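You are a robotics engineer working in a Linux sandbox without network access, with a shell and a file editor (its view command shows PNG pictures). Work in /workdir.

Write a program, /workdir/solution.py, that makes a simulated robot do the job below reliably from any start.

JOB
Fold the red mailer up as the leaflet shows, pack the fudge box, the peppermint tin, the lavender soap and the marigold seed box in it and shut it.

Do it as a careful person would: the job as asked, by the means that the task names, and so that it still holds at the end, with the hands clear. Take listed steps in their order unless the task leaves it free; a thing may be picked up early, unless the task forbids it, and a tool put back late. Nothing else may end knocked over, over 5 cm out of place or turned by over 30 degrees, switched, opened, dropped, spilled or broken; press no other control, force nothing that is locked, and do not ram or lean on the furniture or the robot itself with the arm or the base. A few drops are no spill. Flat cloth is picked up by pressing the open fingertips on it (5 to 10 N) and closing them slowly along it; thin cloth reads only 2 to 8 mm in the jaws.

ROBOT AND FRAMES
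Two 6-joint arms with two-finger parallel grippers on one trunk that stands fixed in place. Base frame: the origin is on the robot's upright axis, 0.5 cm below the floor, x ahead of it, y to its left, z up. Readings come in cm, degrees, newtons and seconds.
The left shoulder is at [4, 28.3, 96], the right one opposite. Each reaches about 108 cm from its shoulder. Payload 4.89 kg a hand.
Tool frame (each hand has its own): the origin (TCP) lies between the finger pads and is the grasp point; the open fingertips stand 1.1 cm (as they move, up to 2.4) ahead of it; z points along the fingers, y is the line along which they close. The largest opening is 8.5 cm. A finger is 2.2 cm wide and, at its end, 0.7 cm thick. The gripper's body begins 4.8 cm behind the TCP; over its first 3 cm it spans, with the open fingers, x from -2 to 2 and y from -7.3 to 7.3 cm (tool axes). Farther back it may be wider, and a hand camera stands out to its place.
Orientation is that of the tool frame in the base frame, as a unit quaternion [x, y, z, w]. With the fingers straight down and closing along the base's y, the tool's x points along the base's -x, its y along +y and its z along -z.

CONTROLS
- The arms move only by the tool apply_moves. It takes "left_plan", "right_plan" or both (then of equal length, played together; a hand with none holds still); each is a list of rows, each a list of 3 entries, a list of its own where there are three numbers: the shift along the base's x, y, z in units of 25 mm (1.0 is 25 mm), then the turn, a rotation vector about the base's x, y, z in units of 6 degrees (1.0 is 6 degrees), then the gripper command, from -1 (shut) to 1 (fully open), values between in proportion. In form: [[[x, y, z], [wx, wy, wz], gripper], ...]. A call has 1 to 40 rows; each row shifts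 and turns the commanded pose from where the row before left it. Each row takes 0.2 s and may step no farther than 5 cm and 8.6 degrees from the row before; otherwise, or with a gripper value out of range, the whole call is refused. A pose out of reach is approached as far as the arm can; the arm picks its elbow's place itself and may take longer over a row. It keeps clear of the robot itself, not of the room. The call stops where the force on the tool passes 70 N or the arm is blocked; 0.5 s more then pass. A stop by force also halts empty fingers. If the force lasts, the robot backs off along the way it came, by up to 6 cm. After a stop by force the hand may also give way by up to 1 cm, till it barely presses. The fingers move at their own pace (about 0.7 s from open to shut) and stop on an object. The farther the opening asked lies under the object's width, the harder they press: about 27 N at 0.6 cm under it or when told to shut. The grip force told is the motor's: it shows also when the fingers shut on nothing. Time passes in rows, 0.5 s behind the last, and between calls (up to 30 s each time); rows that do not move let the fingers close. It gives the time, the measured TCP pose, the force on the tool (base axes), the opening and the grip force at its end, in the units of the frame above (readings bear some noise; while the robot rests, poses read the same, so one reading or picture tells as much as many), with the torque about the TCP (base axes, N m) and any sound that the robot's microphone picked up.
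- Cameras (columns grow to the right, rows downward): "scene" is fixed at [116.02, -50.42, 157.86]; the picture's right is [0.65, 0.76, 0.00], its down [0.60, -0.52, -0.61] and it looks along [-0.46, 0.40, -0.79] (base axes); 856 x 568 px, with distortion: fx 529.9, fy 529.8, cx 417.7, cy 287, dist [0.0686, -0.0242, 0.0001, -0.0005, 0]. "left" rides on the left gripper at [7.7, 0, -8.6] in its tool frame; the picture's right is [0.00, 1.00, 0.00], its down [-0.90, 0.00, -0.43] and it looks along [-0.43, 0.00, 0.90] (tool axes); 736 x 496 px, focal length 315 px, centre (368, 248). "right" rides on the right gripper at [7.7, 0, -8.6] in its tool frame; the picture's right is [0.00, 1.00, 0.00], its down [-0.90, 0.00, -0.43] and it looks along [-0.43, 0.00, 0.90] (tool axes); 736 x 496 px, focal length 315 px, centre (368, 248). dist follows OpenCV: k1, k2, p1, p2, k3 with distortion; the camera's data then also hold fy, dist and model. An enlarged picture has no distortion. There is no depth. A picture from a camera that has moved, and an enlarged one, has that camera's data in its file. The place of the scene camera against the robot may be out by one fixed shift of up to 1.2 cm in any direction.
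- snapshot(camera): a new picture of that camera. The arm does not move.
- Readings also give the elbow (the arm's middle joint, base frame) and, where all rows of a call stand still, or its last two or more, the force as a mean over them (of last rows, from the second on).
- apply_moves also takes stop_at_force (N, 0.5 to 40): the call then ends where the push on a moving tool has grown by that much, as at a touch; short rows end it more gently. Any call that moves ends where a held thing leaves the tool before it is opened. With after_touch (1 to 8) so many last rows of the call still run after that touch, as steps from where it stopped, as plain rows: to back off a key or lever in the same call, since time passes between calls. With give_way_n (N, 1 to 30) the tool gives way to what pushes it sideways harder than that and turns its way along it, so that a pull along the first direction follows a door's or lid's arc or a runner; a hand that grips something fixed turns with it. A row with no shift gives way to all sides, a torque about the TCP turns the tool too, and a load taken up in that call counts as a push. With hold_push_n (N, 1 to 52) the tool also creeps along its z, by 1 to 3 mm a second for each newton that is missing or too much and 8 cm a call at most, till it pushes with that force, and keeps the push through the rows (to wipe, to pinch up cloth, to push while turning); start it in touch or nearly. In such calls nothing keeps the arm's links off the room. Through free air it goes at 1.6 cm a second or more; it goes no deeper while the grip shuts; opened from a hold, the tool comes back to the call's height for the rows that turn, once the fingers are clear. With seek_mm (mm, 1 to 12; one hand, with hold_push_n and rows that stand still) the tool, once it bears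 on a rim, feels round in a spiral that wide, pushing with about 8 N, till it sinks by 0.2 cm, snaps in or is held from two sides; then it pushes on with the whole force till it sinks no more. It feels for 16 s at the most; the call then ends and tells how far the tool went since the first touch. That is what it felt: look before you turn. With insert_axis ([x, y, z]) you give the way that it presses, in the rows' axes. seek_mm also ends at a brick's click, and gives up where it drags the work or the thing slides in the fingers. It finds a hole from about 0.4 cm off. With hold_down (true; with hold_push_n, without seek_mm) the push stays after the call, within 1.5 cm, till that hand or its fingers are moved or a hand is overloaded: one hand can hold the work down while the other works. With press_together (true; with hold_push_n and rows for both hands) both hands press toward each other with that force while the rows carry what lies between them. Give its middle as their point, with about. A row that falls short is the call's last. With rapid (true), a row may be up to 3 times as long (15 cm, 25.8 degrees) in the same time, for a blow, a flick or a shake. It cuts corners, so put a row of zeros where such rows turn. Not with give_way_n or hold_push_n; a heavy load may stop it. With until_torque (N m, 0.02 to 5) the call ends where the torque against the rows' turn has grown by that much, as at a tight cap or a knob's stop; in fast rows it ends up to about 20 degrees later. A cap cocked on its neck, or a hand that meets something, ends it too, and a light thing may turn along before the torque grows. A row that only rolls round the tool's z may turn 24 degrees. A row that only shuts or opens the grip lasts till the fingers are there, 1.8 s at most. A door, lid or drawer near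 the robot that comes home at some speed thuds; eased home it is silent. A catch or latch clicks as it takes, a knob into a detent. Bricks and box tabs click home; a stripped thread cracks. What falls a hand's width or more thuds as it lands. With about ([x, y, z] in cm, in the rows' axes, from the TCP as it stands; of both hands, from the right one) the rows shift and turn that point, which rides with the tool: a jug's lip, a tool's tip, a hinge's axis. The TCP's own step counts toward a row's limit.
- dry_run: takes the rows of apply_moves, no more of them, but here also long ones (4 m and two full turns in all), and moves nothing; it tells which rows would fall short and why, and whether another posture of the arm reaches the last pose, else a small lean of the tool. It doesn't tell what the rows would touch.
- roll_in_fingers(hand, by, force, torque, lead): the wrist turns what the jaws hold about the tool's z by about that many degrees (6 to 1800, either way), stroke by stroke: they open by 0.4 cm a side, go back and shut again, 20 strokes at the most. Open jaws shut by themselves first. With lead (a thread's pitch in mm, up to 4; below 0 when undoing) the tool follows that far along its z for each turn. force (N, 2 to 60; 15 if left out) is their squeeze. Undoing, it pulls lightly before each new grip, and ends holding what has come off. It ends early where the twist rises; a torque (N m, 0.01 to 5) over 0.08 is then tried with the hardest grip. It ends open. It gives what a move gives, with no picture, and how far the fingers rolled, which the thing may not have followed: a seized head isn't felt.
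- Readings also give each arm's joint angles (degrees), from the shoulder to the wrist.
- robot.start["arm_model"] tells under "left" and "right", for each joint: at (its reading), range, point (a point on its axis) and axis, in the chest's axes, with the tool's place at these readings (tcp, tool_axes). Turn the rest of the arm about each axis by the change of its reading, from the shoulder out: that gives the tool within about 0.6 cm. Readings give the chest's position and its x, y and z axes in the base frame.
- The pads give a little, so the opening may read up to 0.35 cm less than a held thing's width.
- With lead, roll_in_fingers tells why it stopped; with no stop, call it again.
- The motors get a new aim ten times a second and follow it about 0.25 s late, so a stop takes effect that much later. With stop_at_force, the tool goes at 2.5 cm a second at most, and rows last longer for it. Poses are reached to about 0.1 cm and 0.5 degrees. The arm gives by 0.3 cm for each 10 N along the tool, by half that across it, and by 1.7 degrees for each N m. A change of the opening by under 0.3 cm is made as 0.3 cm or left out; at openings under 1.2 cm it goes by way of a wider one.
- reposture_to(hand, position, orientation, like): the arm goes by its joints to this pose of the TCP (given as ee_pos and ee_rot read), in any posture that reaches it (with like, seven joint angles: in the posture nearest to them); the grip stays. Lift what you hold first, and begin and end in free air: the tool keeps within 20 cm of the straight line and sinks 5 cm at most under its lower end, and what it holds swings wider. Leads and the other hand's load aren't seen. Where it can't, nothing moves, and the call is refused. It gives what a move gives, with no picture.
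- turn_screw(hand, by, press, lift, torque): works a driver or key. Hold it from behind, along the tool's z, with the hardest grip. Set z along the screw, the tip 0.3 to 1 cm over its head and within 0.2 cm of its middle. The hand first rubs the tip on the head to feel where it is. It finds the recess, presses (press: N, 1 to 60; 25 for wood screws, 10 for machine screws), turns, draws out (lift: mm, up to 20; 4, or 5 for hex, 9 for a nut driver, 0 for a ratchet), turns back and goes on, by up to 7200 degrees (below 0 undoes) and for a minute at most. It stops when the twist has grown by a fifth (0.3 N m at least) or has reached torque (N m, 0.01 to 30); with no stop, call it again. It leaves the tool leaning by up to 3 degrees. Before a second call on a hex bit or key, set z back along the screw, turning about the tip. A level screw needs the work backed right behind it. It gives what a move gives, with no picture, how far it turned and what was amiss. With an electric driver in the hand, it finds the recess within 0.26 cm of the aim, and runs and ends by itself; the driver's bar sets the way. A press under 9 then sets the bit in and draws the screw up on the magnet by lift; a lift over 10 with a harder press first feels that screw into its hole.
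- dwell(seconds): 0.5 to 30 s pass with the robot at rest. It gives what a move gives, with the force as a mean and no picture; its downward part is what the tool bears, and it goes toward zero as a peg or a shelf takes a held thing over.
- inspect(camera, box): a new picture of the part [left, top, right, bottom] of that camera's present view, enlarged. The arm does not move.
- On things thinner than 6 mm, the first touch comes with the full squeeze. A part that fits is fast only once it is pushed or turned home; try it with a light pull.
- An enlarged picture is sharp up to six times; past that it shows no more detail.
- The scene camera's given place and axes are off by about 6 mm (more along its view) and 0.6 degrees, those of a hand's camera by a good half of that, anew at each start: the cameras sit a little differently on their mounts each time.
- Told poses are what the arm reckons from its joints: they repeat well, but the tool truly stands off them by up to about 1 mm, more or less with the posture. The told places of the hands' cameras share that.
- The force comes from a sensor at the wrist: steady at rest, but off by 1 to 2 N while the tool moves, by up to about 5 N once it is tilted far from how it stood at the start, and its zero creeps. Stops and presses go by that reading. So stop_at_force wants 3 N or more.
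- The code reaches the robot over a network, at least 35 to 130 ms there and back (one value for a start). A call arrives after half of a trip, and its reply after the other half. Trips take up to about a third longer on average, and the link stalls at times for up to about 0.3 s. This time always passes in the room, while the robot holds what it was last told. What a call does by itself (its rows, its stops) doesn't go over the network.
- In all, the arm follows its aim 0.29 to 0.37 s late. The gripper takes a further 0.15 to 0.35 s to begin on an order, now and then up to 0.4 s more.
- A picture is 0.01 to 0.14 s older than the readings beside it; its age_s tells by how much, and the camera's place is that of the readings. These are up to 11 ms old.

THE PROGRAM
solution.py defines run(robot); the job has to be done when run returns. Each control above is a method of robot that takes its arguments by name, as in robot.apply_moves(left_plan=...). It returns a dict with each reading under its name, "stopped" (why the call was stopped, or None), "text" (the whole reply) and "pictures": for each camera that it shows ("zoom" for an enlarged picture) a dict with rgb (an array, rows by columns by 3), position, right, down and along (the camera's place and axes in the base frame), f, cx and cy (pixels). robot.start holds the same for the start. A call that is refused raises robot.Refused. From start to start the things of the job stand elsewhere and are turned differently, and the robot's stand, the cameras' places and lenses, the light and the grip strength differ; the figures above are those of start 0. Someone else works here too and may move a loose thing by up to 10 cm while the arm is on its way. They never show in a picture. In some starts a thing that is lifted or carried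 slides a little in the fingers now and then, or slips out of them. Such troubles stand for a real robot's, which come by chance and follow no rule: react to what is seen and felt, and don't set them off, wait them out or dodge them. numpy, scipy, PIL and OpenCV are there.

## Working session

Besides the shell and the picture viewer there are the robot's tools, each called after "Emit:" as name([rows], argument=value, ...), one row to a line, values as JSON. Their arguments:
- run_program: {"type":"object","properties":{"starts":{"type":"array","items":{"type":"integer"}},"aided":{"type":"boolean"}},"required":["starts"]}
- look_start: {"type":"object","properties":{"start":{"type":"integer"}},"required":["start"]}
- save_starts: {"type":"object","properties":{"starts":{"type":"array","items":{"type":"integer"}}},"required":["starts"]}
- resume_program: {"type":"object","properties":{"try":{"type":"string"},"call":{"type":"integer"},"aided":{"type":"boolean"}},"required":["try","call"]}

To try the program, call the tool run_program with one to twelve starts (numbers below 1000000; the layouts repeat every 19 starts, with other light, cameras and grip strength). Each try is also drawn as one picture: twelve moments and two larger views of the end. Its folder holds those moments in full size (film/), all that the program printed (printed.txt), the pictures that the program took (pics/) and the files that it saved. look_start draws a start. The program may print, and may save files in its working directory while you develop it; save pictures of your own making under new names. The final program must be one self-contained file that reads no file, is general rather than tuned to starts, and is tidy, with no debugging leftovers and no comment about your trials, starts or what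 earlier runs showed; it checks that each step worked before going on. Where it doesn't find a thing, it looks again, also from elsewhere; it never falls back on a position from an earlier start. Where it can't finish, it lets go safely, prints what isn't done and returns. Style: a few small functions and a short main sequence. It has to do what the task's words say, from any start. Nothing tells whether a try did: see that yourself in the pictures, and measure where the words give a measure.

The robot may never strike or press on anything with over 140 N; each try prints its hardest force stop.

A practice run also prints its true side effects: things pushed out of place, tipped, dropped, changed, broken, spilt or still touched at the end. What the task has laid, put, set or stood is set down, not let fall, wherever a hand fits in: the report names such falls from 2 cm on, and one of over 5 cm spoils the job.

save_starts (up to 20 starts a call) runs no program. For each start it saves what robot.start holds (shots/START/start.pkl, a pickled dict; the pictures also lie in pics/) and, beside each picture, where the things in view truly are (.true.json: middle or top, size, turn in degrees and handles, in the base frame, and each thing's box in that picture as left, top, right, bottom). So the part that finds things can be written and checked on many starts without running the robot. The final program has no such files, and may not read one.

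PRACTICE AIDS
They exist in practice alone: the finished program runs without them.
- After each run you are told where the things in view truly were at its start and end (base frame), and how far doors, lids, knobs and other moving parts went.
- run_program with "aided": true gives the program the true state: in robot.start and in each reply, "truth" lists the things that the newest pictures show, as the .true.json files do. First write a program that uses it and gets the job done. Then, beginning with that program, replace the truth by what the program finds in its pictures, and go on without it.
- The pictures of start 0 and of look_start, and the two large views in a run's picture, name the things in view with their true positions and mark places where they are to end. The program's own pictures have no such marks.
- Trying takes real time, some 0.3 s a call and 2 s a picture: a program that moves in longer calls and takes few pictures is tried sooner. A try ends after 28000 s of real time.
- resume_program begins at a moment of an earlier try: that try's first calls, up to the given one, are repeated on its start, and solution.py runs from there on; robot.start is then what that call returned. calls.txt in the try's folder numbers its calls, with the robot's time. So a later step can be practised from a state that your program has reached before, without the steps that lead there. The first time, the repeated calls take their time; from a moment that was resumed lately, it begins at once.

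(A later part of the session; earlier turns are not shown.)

```bash
cd /workdir && wc -l src/* && cat src/a_geom.py src/b_rig.py
```

```text
  219 src/a_geom.py
   56 src/b_rig.py
   83 src/c_model.py
  186 src/d_vision.py
  106 src/e_things.py
  205 src/f_room.py
  291 src/g_poses.py
  192 src/h_goods.py
  226 src/i_place.py
  136 src/j_fold.py
   62 src/k_main.py
 1762 total
"""Fold the red mailer, pack the four goods in it and shut it.

Lengths are in cm and angles in degrees.  The mailer's frame has its origin on
the table under the middle of its floor, x to its right and y towards its lid.
A side is +1 for right and -1 for left, of the robot as well as of the mailer.
"""
import re
from contextlib import suppress
from functools import partial
from itertools import product
from typing import NamedTuple

import cv2
import numpy as np
from scipy import ndimage
from scipy.optimize import least_squares
from scipy.spatial import cKDTree
from scipy.spatial.transform import Rotation

X, Y, Z = np.eye(3)
SIDES = (1, -1)
NAME = {1: "right", -1: "left"}
OPEN = 8.5


class Trouble(Exception):
    """A step did not work."""


# ---------------------------------------------------------------- geometry

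def vec(x, y, z=0.0):
    return np.array([x, y, z], float)


def norm(v):
    return np.linalg.norm(v, axis=-1)


def cos(angle):
    return np.cos(np.radians(angle))


def sin(angle):
    return np.sin(np.radians(angle))


def heading(angle):
    return vec(cos(angle), sin(angle))


def bearing(v):
    return np.degrees(np.arctan2(v[1], v[0]))


def wrap(angle):
    return (angle + 180) % 360 - 180


def rot(axis, angle=1.0):
    return cv2.Rodrigues(np.radians(angle * axis))[0]


def grid(*axes):
    return np.stack(np.meshgrid(*axes, indexing="ij"), -1).reshape(-1, len(axes)).astype(float)


def shortfall(margin):
    """Cost of the margins that are below zero."""
    return np.minimum(margin, 0) ** 2


class Pose(NamedTuple):
    """Place, orientation and opening of a gripper."""
    p: np.ndarray
    R: np.ndarray
    w: float

    def shifted(self, by):
        return self._replace(p=self.p + by)

    def raised(self, by):
        return self.shifted(by * Z)

    def backed(self, by):
        return self.shifted(-by * self.R[:, 2])

    def opened(self, w):
        return self._replace(w=w)

    def swung(self, pivot, axis, angle):
        turn = rot(axis, angle)
        return Pose(pivot + turn @ (self.p - pivot), turn @ self.R, self.w)


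def stacked(poses):
    """Many poses as one Pose of arrays."""
    return Pose(*(np.array(field, float) for field in zip(*poses)))


class Frame:
    """A frame that lies on the table."""

    def __init__(self, origin, yaw):
        self.origin, self.yaw = np.array(origin, float), yaw

    @property
    def axes(self):
        return rot(Z, self.yaw)

    def outward(self, points):
        return points @ self.axes.T + self.origin

    def inward(self, points):
        return (points - self.origin) @ self.axes

    def world(self, pose):
        return Pose(self.outward(pose.p), self.axes @ pose.R, pose.w)

    def local(self, pose):
        return Pose(self.inward(pose.p), self.axes.T @ pose.R, pose.w)


def tool(camera, lean=vec(0, 0)):
    """Fingers down with the camera on the given side, then the wrist leaned over by `lean`."""
    return rot(np.cross(Z, lean)) @ np.column_stack([camera, np.cross(-Z, camera), -Z])


def tip_ahead(w):
    """How far the fingertips stand ahead of the TCP at an opening."""
    return np.sqrt(5.75 ** 2 - (w / 2 - 0.57) ** 2) - 3.3


def tip(point, R, w=0.0, edge=vec(0, 0), finger=vec(0, 0), back=0.0):
    """The pose that puts the fingertips at a point.

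    `finger` picks the finger and `edge` the edge of its pad that lie in these
    directions; `back` moves the spot from the pad towards the finger's back.
    """
    spot = vec(1.1 * np.sign(edge @ R[:, 0]), (w / 2 + back) * np.sign(finger @ R[:, 1]), tip_ahead(w))
    return Pose(point - R @ spot, R, w)


def subdivide(start, path, step, turn):
    """The path from `start` on, in steps no longer than `step` and `turn`."""
    steps = []
    for end in path:
        shift, twist = end.p - start.p, Rotation.from_matrix(end.R @ start.R.T).as_rotvec(degrees=True)
        count = max(1, int(np.ceil(max(norm(shift) / step, norm(twist) / turn))))
        steps += [Pose(start.p + shift * k / count, rot(twist, k / count) @ start.R, end.w)
                  for k in range(1, count + 1)]
        start = end
    return steps


# ---------------------------------------------------------------- the arms

def arm_base(side):
    return vec(6, -42 * side, 96)


def solve_arm(side, pose):
    """Elbow, forearm's end and both wrist points, and the room left to the arm's limits in cm."""
    def dot(a, b):
        return (a * b).sum(-1)

    mirror = vec(1, side, 1)
    x, z = pose.R[..., 0] * mirror, pose.R[..., 2] * mirror
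    wrist = (pose.p - arm_base(side)) * mirror - 24.2 * z
    pan = np.arctan2(wrist[..., 1], wrist[..., 0]) - np.arcsin(np.minimum(1, 13.4 / norm(wrist[..., :2])))
    out = np.stack([np.cos(pan), np.sin(pan), 0 * pan], -1)
    across = np.cross(Z, out)
    link = np.cross(z, across)
    link /= norm(link)[..., None] + 1e-9
    knuckle = wrist - 10 * link
    span = np.hypot(dot(knuckle, out), knuckle[..., 2])
    bend = np.arccos(np.clip((span ** 2 - 42.5 ** 2 - 39.2 ** 2) / (2 * 42.5 * 39.2), -1, 1))
    lift = (np.arctan2(dot(knuckle, out), knuckle[..., 2])
            - np.arctan2(39.2 * np.sin(bend), 42.5 + 39.2 * np.cos(bend)))
    pitch = np.degrees(lift + bend + np.arctan2(link[..., 2], dot(link, out)))
    swing = np.degrees(np.arcsin(np.clip(dot(z, across), -1, 1)))
    roll = np.degrees(np.arctan2(dot(np.cross(x, link), z), -dot(link, x)))
    elbow = 42.5 * (np.sin(lift)[..., None] * out + np.cos(lift)[..., None] * Z)
    spare = np.min([81.7 - span, span - 15, (268 - pitch) / 3, (pitch + 60) / 3,
                    (80 - abs(swing)) / 3, (172 - abs(roll)) / 3], 0)
    points = (elbow, knuckle - 12.7 * across, knuckle, wrist)
    return [p * mirror + arm_base(side) for p in points], spare


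def arm_balls(side, pose):
    """Centres and radii of balls that cover arm and hand, and the room left to the arm's limits."""
    (elbow, end, knuckle, wrist), spare = solve_arm(side, pose)
    balls = [(elbow + (end - elbow) * part, 5) for part in np.linspace(0, 1, 6)]
    balls += [((end + knuckle) / 2, 4.5), (knuckle, 6), (wrist, 6)]
    w, ahead = pose.w, tip_ahead(pose.w)
    hand = [(0, 0, -17, 4.2), (0, 0, -13, 4.2), (0, 0, -9.5, 4), (8.3, 0, -9.8, 2.2), (5, 0, -10, 1.7),
            (-4.5, 0, -9, 1.9)]
    for k in SIDES:
        hand += [(0, k * (w / 2 + 0.35), ahead - 0.9, 0.9), (0, k * (w / 2 + 1), ahead - 3.2, 1.4),
                 (0, k * (w / 3 + 2.4), -3.5, 1.9), (0, k * (w / 8 + 4.3), -6.2, 2.1)]
    for *place, radius in hand:
        balls.append((pose.p + sum(pose.R[..., k] * np.asarray(place[k])[..., None] for k in range(3)), radius))
    return np.stack([centre for centre, _ in balls], -2), np.array([radius for _, radius in balls]), spare


def hides(side, pose, eye, rays):
    """Which of the rays from an eye run into an arm."""
    centres, radii, _ = arm_balls(side, pose)
    centres = np.vstack([np.linspace(arm_base(side), centres[0], 6) + 7 * side * Y, centres]) - eye
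    tangents = np.sqrt(np.maximum(norm(centres) ** 2 - (1.3 * np.r_[[9] * 6, radii]) ** 2, 0))
    return (rays / norm(rays)[..., None] @ centres.T > tangents)[..., norm(centres) > 2.5].any(-1)


def arm_gap(poses):
    """The distance between the two arms."""
    (right, radii, _), (left, _, _) = (arm_balls(side, poses[side]) for side in SIDES)
    return (norm(right[..., None, :] - left[..., None, :, :]) - radii - radii[:, None]).min((-2, -1))


class Rig:
    """Moves both arms and keeps the poses they were last told."""

    def __init__(self, robot):
        self.robot, self.reading, self.clicks, self.load = robot, robot.start, 0, None
        self.aim = {side: self.measured(side) for side in SIDES}

    def read(self, side, what):
        return np.array(self.reading[f"{NAME[side]}_{what}"], float)

    def measured(self, side):
        return Pose(self.read(side, "ee_pos"), Rotation.from_quat(self.read(side, "ee_rot")).as_matrix(),
                    min(OPEN, float(self.read(side, "gripper_width"))))

    def take(self, reply):
        self.reading = reply
        self.clicks += sum(line.count("click") for line in reply["text"].splitlines() if line.startswith("heard"))

    def wait(self, seconds):
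        self.take(self.robot.dwell(seconds=seconds))

    def arrived(self, side):
        """Whether a hand is where it was told, but for the give of its arm."""
        return norm(self.measured(side).p - self.aim[side].p) < 2.5 + norm(self.read(side, "ft_force")) / 30

    def row(self, side, pose):
        last, self.aim[side] = self.aim[side], pose
        twist = Rotation.from_matrix(pose.R @ last.R.T).as_rotvec(degrees=True)
        return [((pose.p - last.p) / 2.5).tolist(), (twist / 6).tolist(), float(np.clip(2 * pose.w / OPEN - 1, -1, 1))]

    def move(self, paths, step=3.5, turn=8, **options):
        """Move the hands along their paths together; tells whether a touch or a lost load ended the move."""
        todo = {side: subdivide(self.aim[side], paths.get(side, [self.aim[side]]), step, turn) for side in SIDES}
        moving = list(paths)
        while count := max(map(len, todo.values())):
            todo = {side: poses + poses[-1:] * (count - len(poses)) for side, poses in todo.items()}
            plans = {f"{NAME[side]}_plan": [self.row(side, pose) for pose in todo[side][:40]] for side in moving}
            self.take(self.robot.apply_moves(**plans, **options))
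            stop = self.reading["stopped"]
            if not stop and all(map(self.arrived, moving)):
                todo = {side: poses[40:] for side, poses in todo.items()}
                continue
            self.aim = {side: self.measured(side).opened(self.aim[side].w) for side in SIDES}
            slipped = stop and "left the tool" in stop
            if slipped and not self.load:
                # A card that slides out between the pads ends a call too; both hands then go on as planned.
                done, moving = min(int(re.search(r"row (\d+)", stop)[1]), count - 1), SIDES
                todo = {side: subdivide(self.aim[side], [poses[done]], min(step, 0.7), turn) + poses[done + 1:]
                        for side, poses in todo.items()}
            elif slipped or stop and "stop_at_force" in options:
                return True
            else:
                raise Trouble(f"an arm was held up: {stop or 'out of reach'}")
        return False
```

```bash
cd /workdir && cat src/c_model.py src/f_room.py
```

```text
# ---------------------------------------------------------------- the mailer

CARD = 0.3
HALF_DEPTH = 5.65
HALF_WIDTH = 9.33
WALL_TOP = 6.6
LID_HINGE = vec(0, HALF_DEPTH, 6.45)
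LID_LENGTH = 10.97
WING_HINGE = 8.17
EARS_BENT_OUT = -33  # The side flaps push a wall's ears back while that wall is folded far over.


def die_cut():
    """Each panel's parent, a point on its crease, the crease's axis and its outline, lying flat."""
    def mirrored(half):
        return half + [(-x, y) for x, y in half[::-1]]

    ear = [(9, 5.88), (9, 11.63), (11.65, 11.45), (14.08, 10.05), (14.08, 6.27), (13.65, 5.88)]
    wing = [(8.2, 12.25), (9.05, 12.42), (9.9, 12.8), (10.7, 13.4), (11.6, 14.28), (12.5, 15.47),
            (13.38, 16.86), (13.38, 20.3), (8.17, 22.15)]
    tuck = [(7.6, 22.92), (7.53, 26.45), (7.36, 27.2), (6.9, 27.85), (6.2, 28.3), (5.4, 28.45)]
    panels = {
        "floor": (None, (0, 0), X, mirrored([(9.33, -5.65), (9.33, 5.65)])),
        "front": ("floor", (0, -5.65), -X, mirrored([(9.05, -5.65), (9.05, -11.9)])),
        "back": ("floor", (0, 5.65), X, mirrored([(9.05, 5.65), (9.05, 11.95)])),
        "lid": ("back", (0, 11.95), X, mirrored([(8.2, 11.95), (8.17, 22.15), (8.03, 22.92)])),
        "tuck": ("lid", (0, 22.92), X, mirrored(tuck)),
    }
    for s in SIDES:
        for name, parent, crease, outline in (
                ("front ear", "front", 9, [(x, -y) for x, y in ear]),
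                ("back ear", "back", 9, ear),
                ("wing", "lid", 8.17, wing),
                ("outer", "floor", 9.33, [(9.33, -5.7), (15.62, -5.7), (15.62, 5.7), (9.33, 5.7)]),
                ("top", ("outer", s), 15.62, [(15.62, -5.3), (16.32, -5.3), (16.32, 5.3), (15.62, 5.3)]),
                ("inner", ("top", s), 16.32, [(16.32, -5.3), (22.15, -4.95), (22.15, 4.95), (16.32, 5.3)])):
            panels[name, s] = (parent, (s * crease, 0), -s * Y, [(s * x, y) for x, y in outline])
    return {name: (parent, vec(*crease, CARD / 2), axis, np.array([vec(x, y, CARD / 2) for x, y in outline]))
            for name, (parent, crease, axis, outline) in panels.items()}


PANELS = die_cut()


def along_outline(outline, step):
    """Points along a closed outline, and its direction at each."""
    points, directions = [], []
    for a, b in zip(outline, np.roll(outline, -1, 0)):
        count = int(norm(b - a) / step) + 1
        points += [a + (b - a) * (k + 0.5) / count for k in range(count)]
        directions += [(b - a) / norm(b - a)] * count
    return np.array(points), np.array(directions)


class Mailer(Frame):
    """Where the mailer is, and how far each of its creases is folded."""

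    def __init__(self, origin, yaw, angles=()):
        super().__init__(origin, yaw)
        self.angles = dict(angles)

    def panels(self, changes=None):
        """Each panel's outline and normal in the base frame."""
        angles = {**self.angles, **(changes or {})}
        placed, panels = {None: (self.axes, self.origin)}, {}
        for name, (parent, crease, axis, outline) in PANELS.items():
            (R, shift), fold = placed[parent], rot(axis, angles.get(name, 0))
            R, shift = placed[name] = R @ fold, shift + R @ (crease - fold @ crease)
            panels[name] = outline @ R.T + shift, R[:, 2]
        return panels

    def cloud(self):
        """Points spread over all the panels."""
        points = []
        for outline, _ in self.panels().values():
            middle = outline.mean(0)
            points += [along_outline(middle + (outline - middle) * part, 1.2)[0] for part in (1, 0.7, 0.4, 0.1)]
        return np.vstack(points)


FLAT_BLANK = Mailer(vec(0, 0), 0).cloud()


# ---------------------------------------------------------------- the room

WORLD = Frame(vec(0, 0), 0)
CAMERAS = ("scene", "left", "right")


class Room:
    """The robot, and what it knows of the table and the things on it."""

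    def __init__(self, robot):
        self.rig = Rig(robot)
        self.errors = {camera: np.zeros(6) for camera in CAMERAS}
        self.mailer = self.leaflet = self.table = self.work_spot = None
        self.goods = {}
        self.rests = {side: resting_pose(side, robot.start["pictures"]["scene"]["position"]) for side in SIDES}

    def view(self, camera, reply):
        return View(camera, reply["pictures"][camera], self.errors[camera], self.rig.aim)

    def look(self, *cameras):
        return [self.view(camera, self.rig.robot.snapshot(camera=camera)) for camera in cameras or CAMERAS]

    def hand(self, side, frame=None):
        return Hand(self, side, frame or self.mailer)

    def table_gap(self, points):
        """How far inside the table's edge these points lie."""
        return read_pixels(self.table.T + 50, points[None] - vec(MAP_X[0], MAP_Y[0]))[0] - 50

    def leaflet_gap(self, points):
        local, slope = self.leaflet.inward(points), on_leaflet([0], [1])[0]
        return norm(local - np.clip(local[..., :1], -21, 21) * X - np.clip(local @ slope, 0, 30)[..., None] * slope)

    def strain(self, side, poses):
        """For each pose, how near it brings the arm to its limits and to the leaflet."""
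        centres, radii, spare = arm_balls(side, poses)
        if self.leaflet is None:
            return shortfall(spare - 5)
        return shortfall(spare - 5) + shortfall((self.leaflet_gap(centres) - radii).min(-1) - 4)

    def crowding(self, side, poses, skip=None):
        """For each pose, how near it brings the arm and its load to the other arm and the things."""
        centres, radii, _ = arm_balls(side, poses)
        cost = shortfall(arm_gap({side: poses, -side: self.rig.aim[-side]}) - 3)
        if self.mailer:
            things = [self.mailer] + [good for name, good in self.goods.items() if name != skip]
            tree = cKDTree(np.vstack([thing.cloud() for thing in things]))
            gaps = np.minimum(tree.query(centres, distance_upper_bound=9)[0], centres[..., 2] - self.mailer.origin[2] + 1.5)
            cost += shortfall(gaps - radii - 2).sum(-1)
            if self.rig.load:
                cost += 3 * shortfall(tree.query(poses.p)[0] - 6.5) + shortfall(self.table_gap(poses.p) - 5) / 10
        return cost


def unwound(side, pose):
    """A pose as place, lean and the camera's bearing, counted so that the wrist doesn't wind up."""
    back = -pose.R[:, 2]
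    lean = heading(bearing(back)) * np.degrees(np.arccos(min(back[2], 1)))
    camera = bearing(rot(np.cross(lean, Z)) @ pose.R[:, 0])
    home = bearing(pose.p - arm_base(side)) + 180 - 12 * side
    return np.r_[pose.p, lean, home + wrap(camera - home)]


def route(room, side, goal):
    """The clearest of several ways through free air to a pose."""
    start, end = unwound(side, room.rig.aim[side]), unwound(side, goal)
    ways = []
    for rise, detour in product((-99, 0, 4, 9, 15, 22, 30), (0 * X, 15 * X, -15 * X, 15 * Y, -15 * Y)):
        first, last = start.copy(), end.copy()
        first[2], last[2] = np.maximum([start[2], end[2]], min(start[2], end[2]) + rise if rise else max(start[2], end[2]))
        stops = [start, first, (first + last) / 2 + np.r_[detour, 0, 0, 0, 0], last, end]
        way = [Pose(q[:3], tool(heading(q[6]), q[3:6]), room.rig.aim[side].w if b is first else goal.w)
               for a, b in zip(stops, stops[1:])
               for q in np.linspace(a, b, 1 + int(np.ceil(max(norm((b - a)[:3]) / 3, norm((b - a)[3:]) / 7))))[1:]]
        ways.append(way + [goal])

    def cost(way):
        poses = stacked(way)
        return len(way) + ((room.strain(side, poses) + room.crowding(side, poses)) ** 2).sum()

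    return min(ways, key=cost)


class Hand:
    """One hand, with its poses given in some frame."""

    def __init__(self, room, side, frame):
        self.room, self.rig, self.side, self.frame = room, room.rig, side, frame

    @property
    def aim(self):
        return self.frame.local(self.rig.aim[self.side])

    @property
    def measured(self):
        return self.frame.local(self.rig.measured(self.side))

    @property
    def lag(self):
        return self.measured.p - self.aim.p

    @property
    def force(self):
        return self.rig.read(self.side, "ft_force") @ self.frame.axes

    @property
    def grip(self):
        return self.rig.read(self.side, "grasp_force")

    def holds(self, force=0.8):
        """Whether the jaws press with more than this force; a faint reading is taken several times."""
        readings = [self.grip]
        while len(readings) < 4 and readings[0] < force + 1.5:
            self.wait(0.5)
            readings.append(self.grip)
        return np.mean(readings) > force

    def go(self, *path, **options):
        return self.rig.move({self.side: [self.frame.world(pose) for pose in path]}, **options)

    def travel(self, goal):
        """Go through free air, where the hand's true pose also puts right any drift of its aim."""
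        self.rig.move({self.side: route(self.room, self.side, self.frame.world(goal))})
        self.wait(0.5)
        self.rig.aim[self.side] = self.rig.measured(self.side).opened(goal.w)

    def approach(self, goal):
        """Travel to a pose near the mailer and, unless the other hand has hold of it, look where it is now."""
        for _ in range(3):
            self.travel(goal)
            if self.rig.aim[-self.side].w < CARD or locate(self.room) < 1.5:
                return
        raise Trouble("the mailer does not stay in its place")

    def wait(self, seconds):
        self.rig.wait(seconds)

    def press(self, pose):
        """Hold the card down at this pose, by the give of the arm."""
        self.approach(pose.raised(4))
        self.go(pose.raised(1.2))
        self.go(pose.raised(-1.3), step=0.7)

    def release(self):
        pose = self.aim
        self.go(pose.raised(1), pose.raised(4).opened(pose.w + 0.6), step=0.8)

    def expect(self, layers):
        if abs(self.measured.w - layers * CARD - 0.05) > 0.25:
            raise Trouble(f"the jaws read {self.measured.w} cm on {layers} layers of card")

    def pinch(self, pose):
        """Take the front wall or a finished side wall between the pads."""
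        layers, opening = (1, 6) if abs(pose.p[0]) < 7 else (3, 3.5)
        self.approach(pose.backed(6).opened(opening))
        self.go(pose.opened(opening), step=2)
        self.go(pose)
        self.expect(layers)
        self.room.mailer.angles["front"] = 90

    def unpinch(self):
        pose = self.aim.opened(3.5)
        self.go(pose)
        self.go(pose.backed(5))

    def bear(self, pose):
        """Bear down on a wall till it has given way to this pose, and stay there while its crease sets."""
        for _ in range(20):
            way = pose.p - self.measured.p
            self.go(pose.shifted(way * min(1, 2 / norm(way) - 1)))
            self.wait(1)
            if self.measured.p[2] < pose.p[2] + 0.1:
                break
        self.wait(2)


def lookout(side, x, y, camera, lean):
    """A pose high over the table."""
    return Pose(vec(x, -side * y, 114), tool(heading(-side * camera), lean * heading(-side * camera)), OPEN)


def resting_pose(side, eye):
    """The lookout for an idle hand that hides the least of the table from the scene camera."""
    rays = grid(range(35, 100, 4), range(-30, 25, 4), [75]) - eye
    return min((lookout(side, *at) for at in ((52, 44, 105, 15), (38, 46, 120, 15), (60, 56, 95, 20))),
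               key=lambda pose: round(hides(side, pose, eye, rays).mean(), 1))


def rest(room, *sides):
    """Send hands to their resting poses, the higher one first."""
    for side in sorted(sides or SIDES, key=lambda side: -room.rig.aim[side].p[2]):
        if norm(room.rig.aim[side].p - room.rests[side].p) > 1:
            room.hand(side, WORLD).travel(room.rests[side])


def look_around(room):
    """Pictures from one pair of lookouts after another."""
    rest(room)
    yield room.look()
    for at in ((68, 24, 160, 0), (42, 52, 205, 0), (38, 20, 180, -10)):
        for side in SIDES:
            room.hand(side, WORLD).travel(lookout(side, *at))
        yield room.look()
```

```bash
cd /workdir && cat src/g_poses.py src/i_place.py
```

```text
# ---------------------------------------------------------------- poses on the mailer

def flat_press(point, camera, lean, w):
    """The edges of both open fingertips on the flat card."""
    return tip(point + CARD * Z, tool(camera, lean * camera), w, edge=camera)


def floor_press(s):
    return flat_press(vec(-3.5 * s, 3.5), Y, 25, 6)


def back_press(s):
    return flat_press(vec(5 * s, 10.8), s * X, 25, 5)


def side_press(s):
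    return flat_press(vec(17.5 * s, 0), s * X, 25, 7.5)


def front_grip(s):
    return tip(vec(4.2 * s, -HALF_DEPTH, 3.6), tool(s * X, 12 * s * X))


def side_grip(s):
    return tip(vec(9 * s, -3, 3.5), tool(-Y, -15 * Y))


def top_press(s, x=8.85):
    """The open jaws astride the top edge of a finished side wall."""
    return tip(vec(x * s, 0, WALL_TOP + 0.05), tool(-Y, 52 * s * X), 1.4, finger=-s * X)


class Flap(NamedTuple):
    """A panel that is pushed up from below at its free edge, by a hand with this camera side and lean."""
    hinge: np.ndarray
    outward: np.ndarray
    length: float
    camera: np.ndarray
    lean: float

    def point(self, angle, radius):
        """A point of the underside when the flap stands at an angle."""
        return self.hinge + CARD / 2 * Z + rot(np.cross(self.outward, Z), angle) @ (radius * self.outward - CARD / 2 * Z)

    def corner(self, point, finger=1, yaw=0.0, roll=0.0, lean=0.0, depth=0.0):
        """The outer corner of one fingertip at a point, or `depth` past it."""
        along = np.cross(Z, self.outward)
        R = rot(along, lean) @ rot(Z, yaw) @ rot(self.outward, roll) @ tool(self.camera)
        return tip(point + 1.35 * finger * along + depth * R[:, 2], R, 1.3, -self.outward, finger * along, 0.7)

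    def push(self, angle, depth=2.0):
        """The fingers behind the flap, overlapping it by `depth`."""
        if angle < 90 - self.lean:
            return self.corner(self.point(angle, self.length), lean=self.lean, depth=depth)
        return self.corner(self.point(angle, self.length - depth), lean=self.lean)


def front_flap(s):
    return Flap(vec(3.5 * s, -HALF_DEPTH), -Y, 6.25, -Y, 25)


def back_flap(s):
    return Flap(vec(3.5 * s, HALF_DEPTH), Y, 22.8, -Y, 12)


def side_flap(s):
    return Flap(vec(HALF_WIDTH * s, 0), s * X, 12.82, s * X, 20)


def floor_tilt(s, angle):
    """Pinching the front wall, with the floor tilted up about the back crease."""
    pose = tip(vec(4.5 * s, -HALF_DEPTH, 3.4), tool(s * X)).swung(vec(0, -HALF_DEPTH, CARD / 2), X, 2 + 0.4 * angle)
    return pose.swung(vec(0, HALF_DEPTH, CARD / 2), -X, angle)


def from_side(s, x, y, z=3.0, turn=0.0):
    """The shut fingertips at a point, coming low from one side."""
    return tip(vec(s * x, y, z), rot(Z, -s * turn) @ tool(-Y, 50 * s * X))


def ear_push(s, end, angle):
    """The fingertips behind the front (end -1) or back (end +1) ear."""
    radius = np.interp(angle, [-58, -30, 15], [6.1, 4.4, 4])
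    turn = np.interp(angle, [0, 135], [0, 30]) if end > 0 else 0
    return from_side(s, 9 + radius * cos(angle), end * (5.83 - radius * sin(angle)), 2.6, turn)


def astride_side(s, x, z, w, lean=0.0):
    """The jaws astride a side wall, with the inner fingertip at x and z."""
    return tip(vec(s * x, -0.3, z), tool(-Y, s * lean * X), w, finger=-s * X)


def beside_wing(s, x, y, z=12.3):
    return tip(vec(s * x, y, z), tool(s * X, 55 * s * X), 5.5)


def wing_push(s, angle, back=7.5):
    """The front finger folds a wing while the other one, at y = back, stays behind the lid."""
    point = vec(s * WING_HINGE, HALF_DEPTH, 12.3) + rot(Z, -s * angle) @ vec(3.7 * s, CARD / 2)
    w = min(back - point[1], 6) if angle > 80 else 5.5
    return tip(point, tool(s * X, 55 * s * X), w, edge=Z, finger=-Y)


def on_lid(angle, radius, lift=0.0):
    """A point on the lid, which stands upright at angle 0 and is shut at 90."""
    return LID_HINGE + rot(X, angle) @ vec(0, lift, radius)


def tuck_pinch(angle):
    crease = on_lid(0, LID_LENGTH) + 2 * X
    return tip(crease + 2 * Z, tool(X)).swung(crease, X, angle)


def lid_cup(lid, tuck):
    """One finger on the tuck flap and one behind the lid, which hold them at these angles."""
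    front = on_lid(lid, LID_LENGTH) + rot(X, lid + tuck) @ vec(0, CARD / 2, 3)
    span = on_lid(lid, LID_LENGTH - 3, CARD / 2) - front
    return tip(front, tool(X, min(20, -bearing(span[1:])) * Y), norm(span), finger=-Y)


def lid_press(lid):
    return tip(on_lid(lid, 8, CARD / 2), tool(X, -20 * Y), 6.5, finger=Y)


# ---------------------------------------------------------------- strokes of the working hand

def pry(hand, flap, squeeze):
    """Lift a flat flap by the friction of one fingertip on its edge, and slip the other one under it."""
    def at_edge(out, z, finger=1, yaw=13, roll=0):
        return flap.corner(flap.point(0, flap.length + out) + z * Z, finger, yaw, roll)

    hand.approach(at_edge(1.2, 6))
    hand.go(at_edge(1, 1))
    lag, force = hand.lag, hand.force
    # Where the flap juts out over the table's edge, nothing is felt and the fingers start lower.
    for depth in (0.25, 0.55, 0.85):
        hand.go(at_edge(0.8, -depth), step=0.4)
        if (hand.force - force)[2] > 1.5:
            break
    flap = flap._replace(hinge=flap.hinge + ((hand.lag - lag)[2] - depth) * Z)
    hand.go(at_edge(0.8, -0.03), at_edge(-0.4, -0.03), step=0.3)
    flap = flap._replace(hinge=flap.hinge + ((hand.lag - lag) @ flap.outward - 0.4) * flap.outward)
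    hand.go(at_edge(-squeeze, -0.03), at_edge(-squeeze, 0.62, roll=14.3), step=0.6, turn=5)
    radius = flap.length - squeeze
    under = [flap.corner(flap.point(np.degrees(np.arcsin(z / radius)), radius), -1, -13 * (1 - part), 14.3 * (1 - part),
                         flap.lean * part, 0.55) for z, part in ((1, 0.3), (1.6, 0.7), (2.2, 1))]
    hand.go(at_edge(-squeeze, 0.62, 1, 0, 14.3), at_edge(-squeeze, -0.03, -1, -13, 14.3), *under, step=0.6, turn=5)
    flap = flap._replace(hinge=flap.hinge * [1, 1, 0])
    hand.go(*(flap.corner(flap.point(angle, radius), lean=flap.lean, depth=0.55)
              for angle in range(10, 46, 5) if radius * sin(angle) > 2.4), step=2.5)
    return flap


def get_under(hand, flap, angle, squeeze=0.3):
    """Bring the fingers under a flap that stands at an angle, and raise it to 45 degrees at least."""
    if angle < 12:
        return pry(hand, flap, squeeze)
    start = np.clip(angle - 18, 12, 55)
    hand.approach(flap.push(start, 0).shifted(2 * flap.outward))
    hand.go(*(flap.push(each, 1) for each in np.linspace(start, max(start, 45), 4)))
    return flap


def fold_front(hand, angle=0):
    """Fold the front wall so far over that it springs back upright."""
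    flap = get_under(hand, front_flap(hand.side), angle)
    hand.go(flap.push(55, 1.2), *(flap.push(each, 1.6) for each in (70, 85, 100, 115, 128, 141)), step=1.5)
    hand.bear(flap.push(154, 1.5))
    hand.go(*(flap.push(each, 1.6) for each in (140, 120, 100, 80, 66)), flap.push(55, -5), step=2)


def fold_back(hand, angle=30, peak=157):
    """Fold the back wall, with the lid as its lever, so far over that it springs back upright."""
    flap = get_under(hand, back_flap(hand.side), angle)
    hand.go(*map(flap.push, range(60, 111, 10)), step=4)
    hand.go(flap.push(120, 5), flap.push(130, 9), flap.push(134, 14), flap.push(136, 17.8), step=3)
    hand.bear(flap.push(peak, 17.8))
    hand.go(flap.push(130, 17), flap.push(115, 9), *map(flap.push, (100, 90, 80, 70)), flap.push(70, -4), step=4)


def fold_ear(hand, end):
    s = hand.side
    gate, behind = from_side(s, 17, 0), ear_push(s, end, -58)
    hand.approach(gate.raised(2))
    hand.go(behind.shifted(4 * s * X), behind)
    hand.go(*(ear_push(s, end, angle) for angle in (-30, -5, 15, 35, 55, 75, 90, 105, 120, 140)), step=1.6)
    hand.wait(4)
    hand.go(*(ear_push(s, end, angle) for angle in (120, 105, 90, 75, 60, 45)), gate.raised(2), step=2)


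def right_back(hand):
    """Push the back wall, which its ears have pulled outwards, upright again by the lid."""
    s = hand.side
    hand.approach(from_side(s, 17, 0, 15))
    hand.go(from_side(s, 17, 15.5, 15), from_side(s, 6.5, 15.5, 15))
    hand.go(from_side(s, 6.5, 5.3, 16), step=2)
    hand.wait(2)
    hand.go(from_side(s, 6.5, 10, 16), from_side(s, 15, 10, 20))


def raise_side(hand, angle=0):
    """Set a side's foot crease, so that its flap stands slanting."""
    flap = get_under(hand, side_flap(hand.side), angle, 0.22)
    hand.go(flap.push(55, 1), flap.push(65, 1.6), flap.push(75), flap.push(92), step=2)
    hand.wait(2)
    hand.go(*map(flap.push, (75, 60, 45, 35)), flap.push(35, -3), step=3)


def roll_side(hand, radius=11):
    """Push a side upright, roll its inner half down over the ears and squeeze the two halves together."""
    def behind(angle, reach=radius):
        return astride_side(s, HALF_WIDTH + 1.2 + reach * cos(angle), CARD / 2 + reach * sin(angle), 4.3, 15)

    s = hand.side
    hand.approach(behind(35, 15))
    hand.go(*map(behind, (35, 50, 65, 80, 90)), step=2)
    over = ((8.5, 11, 4.3, 15), (6.8, 9.5, 4, 20), (6.5, 8.2, 3.8, 20), (6.4, 7, 3.8, 15), (6.4, 5, 3.4, 5), (6.4, 1.5, 3.4, 0))
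    if hand.go(*(astride_side(s, x, min(z, radius), w, lean) for x, z, w, lean in over), step=0.5, stop_at_force=30):
        raise Trouble("the side's inner half caught on something")
    hand.go(*(astride_side(s, x, 1.5, w) for x, w in ((7.5, 2.1), (8.3, 1.25), (9, 0))), step=0.3)
    hand.expect(3)
    hand.go(astride_side(s, 7.5, 1.5, 3))
    hand.go(astride_side(s, 7.5, 9, 3))


def seat_tabs(hand, x=8.85):
    pose = top_press(hand.side, x)
    hand.approach(pose.raised(2.5))
    hand.go(pose.raised(-1.3), step=0.7)
    hand.go(pose.raised(1), pose.raised(4), step=0.8)


def fold_wing(hand):
    s = hand.side
    hand.approach(beside_wing(s, 17, 0))
    hand.go(beside_wing(s, 17, 11.5), beside_wing(s, 12, 11.5, 11.4))
    hand.go(*(wing_push(s, angle) for angle in (-15, 0, 20, 45, 70, 90)), step=1.2)
    hand.go(wing_push(s, 110, 7.3), wing_push(s, 125, 6.3), wing_push(s, 155, 5.85), step=0.6)
    hand.wait(3)
    hand.go(wing_push(s, 125, 6.5), wing_push(s, 105, 7.3), wing_push(s, 85), wing_push(s, 60), beside_wing(s, 17, 3),
            step=1.2)


def fold_tuck(hand):
    hand.approach(tuck_pinch(0).backed(5).opened(7))
    hand.go(tuck_pinch(0).opened(7))
    hand.go(tuck_pinch(0))
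    hand.go(*map(tuck_pinch, np.linspace(0, 82, 13)))
    hand.wait(3)
    hand.go(*map(tuck_pinch, np.linspace(82, 48, 7)))
    hand.go(tuck_pinch(48).opened(3))
    hand.go(tuck_pinch(48).opened(3).backed(5))


def close_lid(hand, angle=0):
    """Lower the lid with its tuck flap bent in behind the front wall, and press it home."""
    angle = min(angle, 45)
    hand.approach(lid_cup(angle - 8, 40).raised(5))
    hand.go(lid_cup(angle - 8, 40), lid_cup(angle, 52))
    hand.go(*(lid_cup(lid, 65) for lid in np.linspace(angle, 50, 6)[1:]), step=1.5)
    hand.go(*(lid_cup(51, tuck) for tuck in (75, 85, 95, 105, 115, 122)), step=0.7, turn=4)
    hand.go(lid_cup(61, 120), lid_cup(68, 113), step=0.7, turn=4)
    hand.go(lid_press(70), lid_press(70), turn=4)
    if hand.go(lid_press(78), lid_press(86), step=0.5, stop_at_force=18):
        raise Trouble("a flap of the lid caught on a wall")
    hand.go(lid_press(94), step=0.5)
    hand.wait(3)
    hand.go(lid_press(90).raised(1), step=0.3)
    hand.go(lid_press(90).raised(10))


class Rehearsal:
    """Stands in for a hand, and notes the poses of strokes without moving."""
    lag = force = np.zeros(3)

    def __init__(self, side, *strokes):
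        self.side, self.poses = side, []
        for stroke in strokes:
            stroke(self)

    def go(self, *path, **_):
        self.poses += path

    approach = bear = go

    def wait(self, _):
        pass

    expect = wait


# ---------------------------------------------------------------- finding and moving the mailer

def survey(room):
    """Find the mailer, the leaflet, the table and the goods."""
    views = [room.view(camera, room.rig.robot.start) for camera in CAMERAS]
    for more in look_around(room):
        views += more
        mailer = find_blank(views, range(66, 84, 4))
        if mailer and fit_mailer(views, mailer, PANELS, height_doubt=5, calibrate=True) > 200:
            room.mailer, room.leaflet = mailer, find_leaflet(views, mailer.origin[2])
        if room.leaflet:
            break
    else:
        raise Trouble("the mailer or its leaflet was not found")
    room.table = map_table(views, room.mailer, room.leaflet)
    feel_table(room)
    for name in GOODS:
        if not sight(room, views, name):
            search(room, name)


def locate(room, views=None):
    """Measure the mailer's place anew; gives how far it was off."""
    mailer, views = room.mailer, views or room.look()
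    before, angles = mailer.panels()["floor"][0], mailer.angles
    steady = [name for name in PANELS if not angles.get("back") or name in ("floor", "front")
              or name[0] in ("outer", "top", "inner") and angles.get(("outer", name[1]), 0) in (0, 90)]
    rough = follow_mailer(views, mailer) if any(angles.values()) else find_blank(views, mailer.origin[2:]) or mailer
    elsewhere = Mailer(rough.origin, rough.yaw, angles)
    here, there = fit_mailer(views, mailer, steady, (0.8, 0.4)), fit_mailer(views, elsewhere, steady)
    if there > 1.1 * here + 20:
        mailer.origin, mailer.yaw = elsewhere.origin, elsewhere.yaw
    elif here < 15:
        raise Trouble("the mailer is not where it was expected")
    return norm(mailer.panels()["floor"][0] - before).max()


def feel_table(room):
    """Touch the blank to learn the table's height."""
    side = min(SIDES, key=lambda side: norm(arm_base(side) - room.mailer.origin))
    hand, touch = room.hand(side), tip(CARD * Z, overview(room, side).R)
    hand.travel(touch.raised(8))
    locate(room)
    hand.go(touch.raised(1.5))
    if not hand.go(touch.raised(-1.5), step=0.2, stop_at_force=4):
        raise Trouble("the table was not felt")
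    room.mailer.origin[2] += hand.measured.p[2] - touch.p[2]
    hand.go(touch.raised(5))


def overview(room, side, turn=0):
    """A pose from which a hand's camera looks down on the mailer from the side of its own arm."""
    camera = heading(bearing(room.mailer.inward(arm_base(side))) + turn)
    return tip(10 * camera + vec(0, 2, 17), tool(camera))


def calibrate(room):
    """Measure the blank and the cameras' errors from several sides."""
    views = []
    for side in SIDES:
        rest(room, -side)
        for turn in (-50, 50):
            room.hand(side).travel(overview(room, side, turn))
            views += room.look(NAME[side])
    rest(room)
    locate(room)
    fit_mailer(views + room.look("scene"), room.mailer, PANELS, calibrate=True)


class Needs(NamedTuple):
    """What a stage asks of the mailer's place.

    `work` lists a working hand's side and poses with the other hand's holding pose, if any.
    The table has to bear the spots in `borne`; its edge must not run through those in `pried`.
    """
    work: list
    borne: tuple = ()
    pried: tuple = ()


def work_cost(room, origins, axes, side, poses, hold):
    """The strain on the arms of one piece of work, for each of several places of the mailer."""
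    placed = {k: Pose(origins + p @ axes.T, axes @ R, w)
              for k, each in ((side, poses), (-side, [hold])) if each[0] for p, R, w in [stacked(each)]}
    cost = sum(room.strain(k, each).max(1) for k, each in placed.items())
    return 2 * (cost + shortfall(arm_gap(placed).min(1) - 2.5) if hold else cost)


def best_place(room, needs):
    """Cost and frame of the place on the table that best meets these needs."""
    mailer, best = room.mailer, (1000, room.mailer)
    borne, pried = np.array([*needs.borne, *PANELS["floor"][3]]), np.reshape(needs.pried, (-1, 3))
    body = mailer.inward(mailer.cloud())[::5]
    footprint = cKDTree(body[:, :2])
    for turn in sorted((turn for turn in range(-180, 180, 6) if abs(wrap(mailer.yaw + turn + 60)) < 90), key=abs):
        origins = mailer.origin + grid(np.arange(-30, 19, 2), np.arange(-30, 49, 2), [0])[:, None]
        axes = rot(Z, mailer.yaw + turn)
        cost = abs(turn) / 30 + norm(origins[:, 0] - mailer.origin) / 10
        cost += (cost > 0) * (2 if mailer.angles.get("front") else 8)
        cost += (norm(origins[:, 0, :2] - [56, 0]) / 12) ** 2 + (wrap(mailer.yaw + turn + 60) / 30) ** 2
        cost += shortfall(room.leaflet_gap(origins + body @ axes.T).min(1) - 4)
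        cost += 2 * shortfall(room.table_gap(origins + borne @ axes.T) - 4).sum(1)
        cost += 2 * shortfall(abs(room.table_gap(origins + pried @ axes.T)) - 4).sum(1)
        for good in room.goods.values():
            cost += 2 * (footprint.query(((good.origin - origins[:, 0]) @ axes)[:, :2])[0] < 6)
        for work in needs.work:
            origins, cost = origins[cost < best[0]], cost[cost < best[0]]
            cost += work_cost(room, origins, axes, *work)
        if (cost < best[0]).any():
            best = cost.min(), Frame(origins[cost.argmin(), 0], mailer.yaw + turn)
    return best


def lies_at(mailer, place):
    return norm((mailer.origin - place.origin)[:2]) < 1.3 and abs(wrap(mailer.yaw - place.yaw)) < 4


def slide_cost(room, frames):
    """For each frame, how near the mailer comes to the leaflet and to falling off the table."""
    body = room.mailer.inward(room.mailer.cloud())
    return np.array([4 * shortfall(room.leaflet_gap(frame.outward(body)).min() - 2.5)
                     + shortfall(room.table_gap(frame.outward(body.mean(0))) - 9) for frame in frames])


def slides(room, place):
    """Ways for the mailer to a place, as lists of frames: straight, or bowed to or from the leaflet."""
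    mailer, pivot = room.mailer, vec(0, 5)
    start, end, turn = mailer.outward(pivot), place.outward(pivot), wrap(place.yaw - mailer.yaw)
    for bow in (0, -4, -8, 4):
        yield [Frame(start + part * (end - start) + bow * sin(180 * part) * room.leaflet.axes[:, 1]
                     - rot(Z, mailer.yaw + part * turn) @ pivot, mailer.yaw + part * turn)
               for part in np.linspace(0, 1, 19)]


def swept(room, frames, needs):
    """The points that the mailer passes over, and those where the hands then come low."""
    body = room.mailer.inward(room.mailer.cloud())
    centres = np.vstack([arm_balls(side, stacked(map(frames[-1].world, poses)))[0] for side, poses, _ in needs.work])
    return np.vstack([frame.outward(body) for frame in frames] + [centres[centres[..., 2] < room.mailer.origin[2] + 5]])


def in_corner(frame, side, corner, camera, slack=0.2):
    """Shut fingertips on the table in a nook between the blank's side flap and ear, in the base frame."""
    point = frame.outward(corner * (vec(14.85, 6.9) + slack))
    home = (arm_base(side) - point) * [1, 1, 0]
    R = tool(frame.axes @ camera, home / norm(home) * np.clip(2.3 * (norm(home) - 84), 0, 30))
    return tip(point + abs(R[2, :2]) @ [1.1, 0.7] * Z, R)


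def plan_push(room, place):
    """The frames through which the blank can be pushed towards a place, and each hand's nook and camera side."""
    plans = []
    for (rank, frames), swap, end in product(enumerate(slides(room, place)), SIDES, SIDES):
        cost, nooks, poses = slide_cost(room, frames), {}, {}
        for side in SIDES:
            options = [(side, side * swap * vec(1, end), camera) for camera in (-Y, Y)]
            paths = [stacked([in_corner(frame, *option) for frame in frames]) for option in options]
            strains = [room.strain(side, path) for path in paths]
            k = np.argmin(np.sum(strains, 1))
            nooks[side], poses[side] = options[k], paths[k]
            cost += strains[k] + shortfall(room.table_gap(paths[k].p + 2.4 * paths[k].R[..., 2]) - 2)
        cost += shortfall(arm_gap(poses) - 4)
        count = (np.maximum.accumulate(cost) < 30).sum()
        # Each diagonal pair of nooks has the longer lever for one way of turning.
        weak = end * wrap(place.yaw - room.mailer.yaw) > 10
        plans.append((cost[:count].max(initial=0) + cost.mean() + rank / 2 + 4 * weak - 10 * count, frames[:count], nooks))
    return min(plans, key=lambda plan: plan[0])[1:]


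def push_along(room, frames, nooks):
    """Feel for the table in both nooks, and push the blank through the frames for as long as it keeps up."""
    def follow(way, slack, step):
        rig.move({side: [in_corner(frame, *nook, slack).raised(depth[side]) for frame in way]
                  for side, nook in nooks.items()}, step=step)

    rig, mailer, depth = room.rig, room.mailer, dict.fromkeys(SIDES, -0.3)
    follow([mailer], 0.9, 0.6)
    depth = {side: room.hand(side).lag[2] - 0.37 for side in SIDES}
    follow([mailer], 0.2, 0.6)
    for part in np.array_split(frames, 1 + len(frames) // 7):
        follow(part, 0.2, 2)
        mailer.origin, mailer.yaw = part[-1].origin, part[-1].yaw
        if locate(room) > 3:
            break
    depth = dict.fromkeys(SIDES, 0.2)
    follow(part[-1:], 0.7, 2)
    rig.move({side: [rig.aim[side].raised(6)] for side in SIDES})


def push_blank(room, needs):
    """Slide the flat blank between the fingertips of both hands to a place that meets the needs."""
    for _ in range(8):
        place = best_place(room, needs)[1]
        if lies_at(room.mailer, place):
            clear_zone(room, swept(room, [room.mailer], needs))
            return
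        frames, nooks = plan_push(room, place)
        if len(frames) < 2:
            raise Trouble("the blank is out of reach")
        clear_zone(room, swept(room, frames, needs))
        rest(room)
        for side, nook in nooks.items():
            room.hand(side, WORLD).travel(in_corner(room.mailer, *nook, 0.9).raised(3))
        if locate(room) < 0.8:
            push_along(room, frames, nooks)
    raise Trouble("the blank could not be pushed into place")


def hold_at(room, needs):
    """Pinch a wall, slide the mailer to a place that meets the needs, and hold it down there."""
    side, _, grip = needs.work[0]
    holder, place = room.hand(-side), best_place(room, needs)[1]

    def best_slide():
        return min(slides(room, place), key=lambda frames: (
            slide_cost(room, frames) + room.strain(-side, stacked(frame.world(grip) for frame in frames))).sum())

    clear_zone(room, swept(room, best_slide(), needs))
    rest(room, side)
    holder.pinch(grip)
    room.rig.move({-side: [frame.world(grip) for frame in best_slide()[::3]]}, step=2, turn=4)
    room.mailer.origin, room.mailer.yaw = place.origin, place.yaw
    holder.go(grip.raised(-0.6))
    return holder
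```

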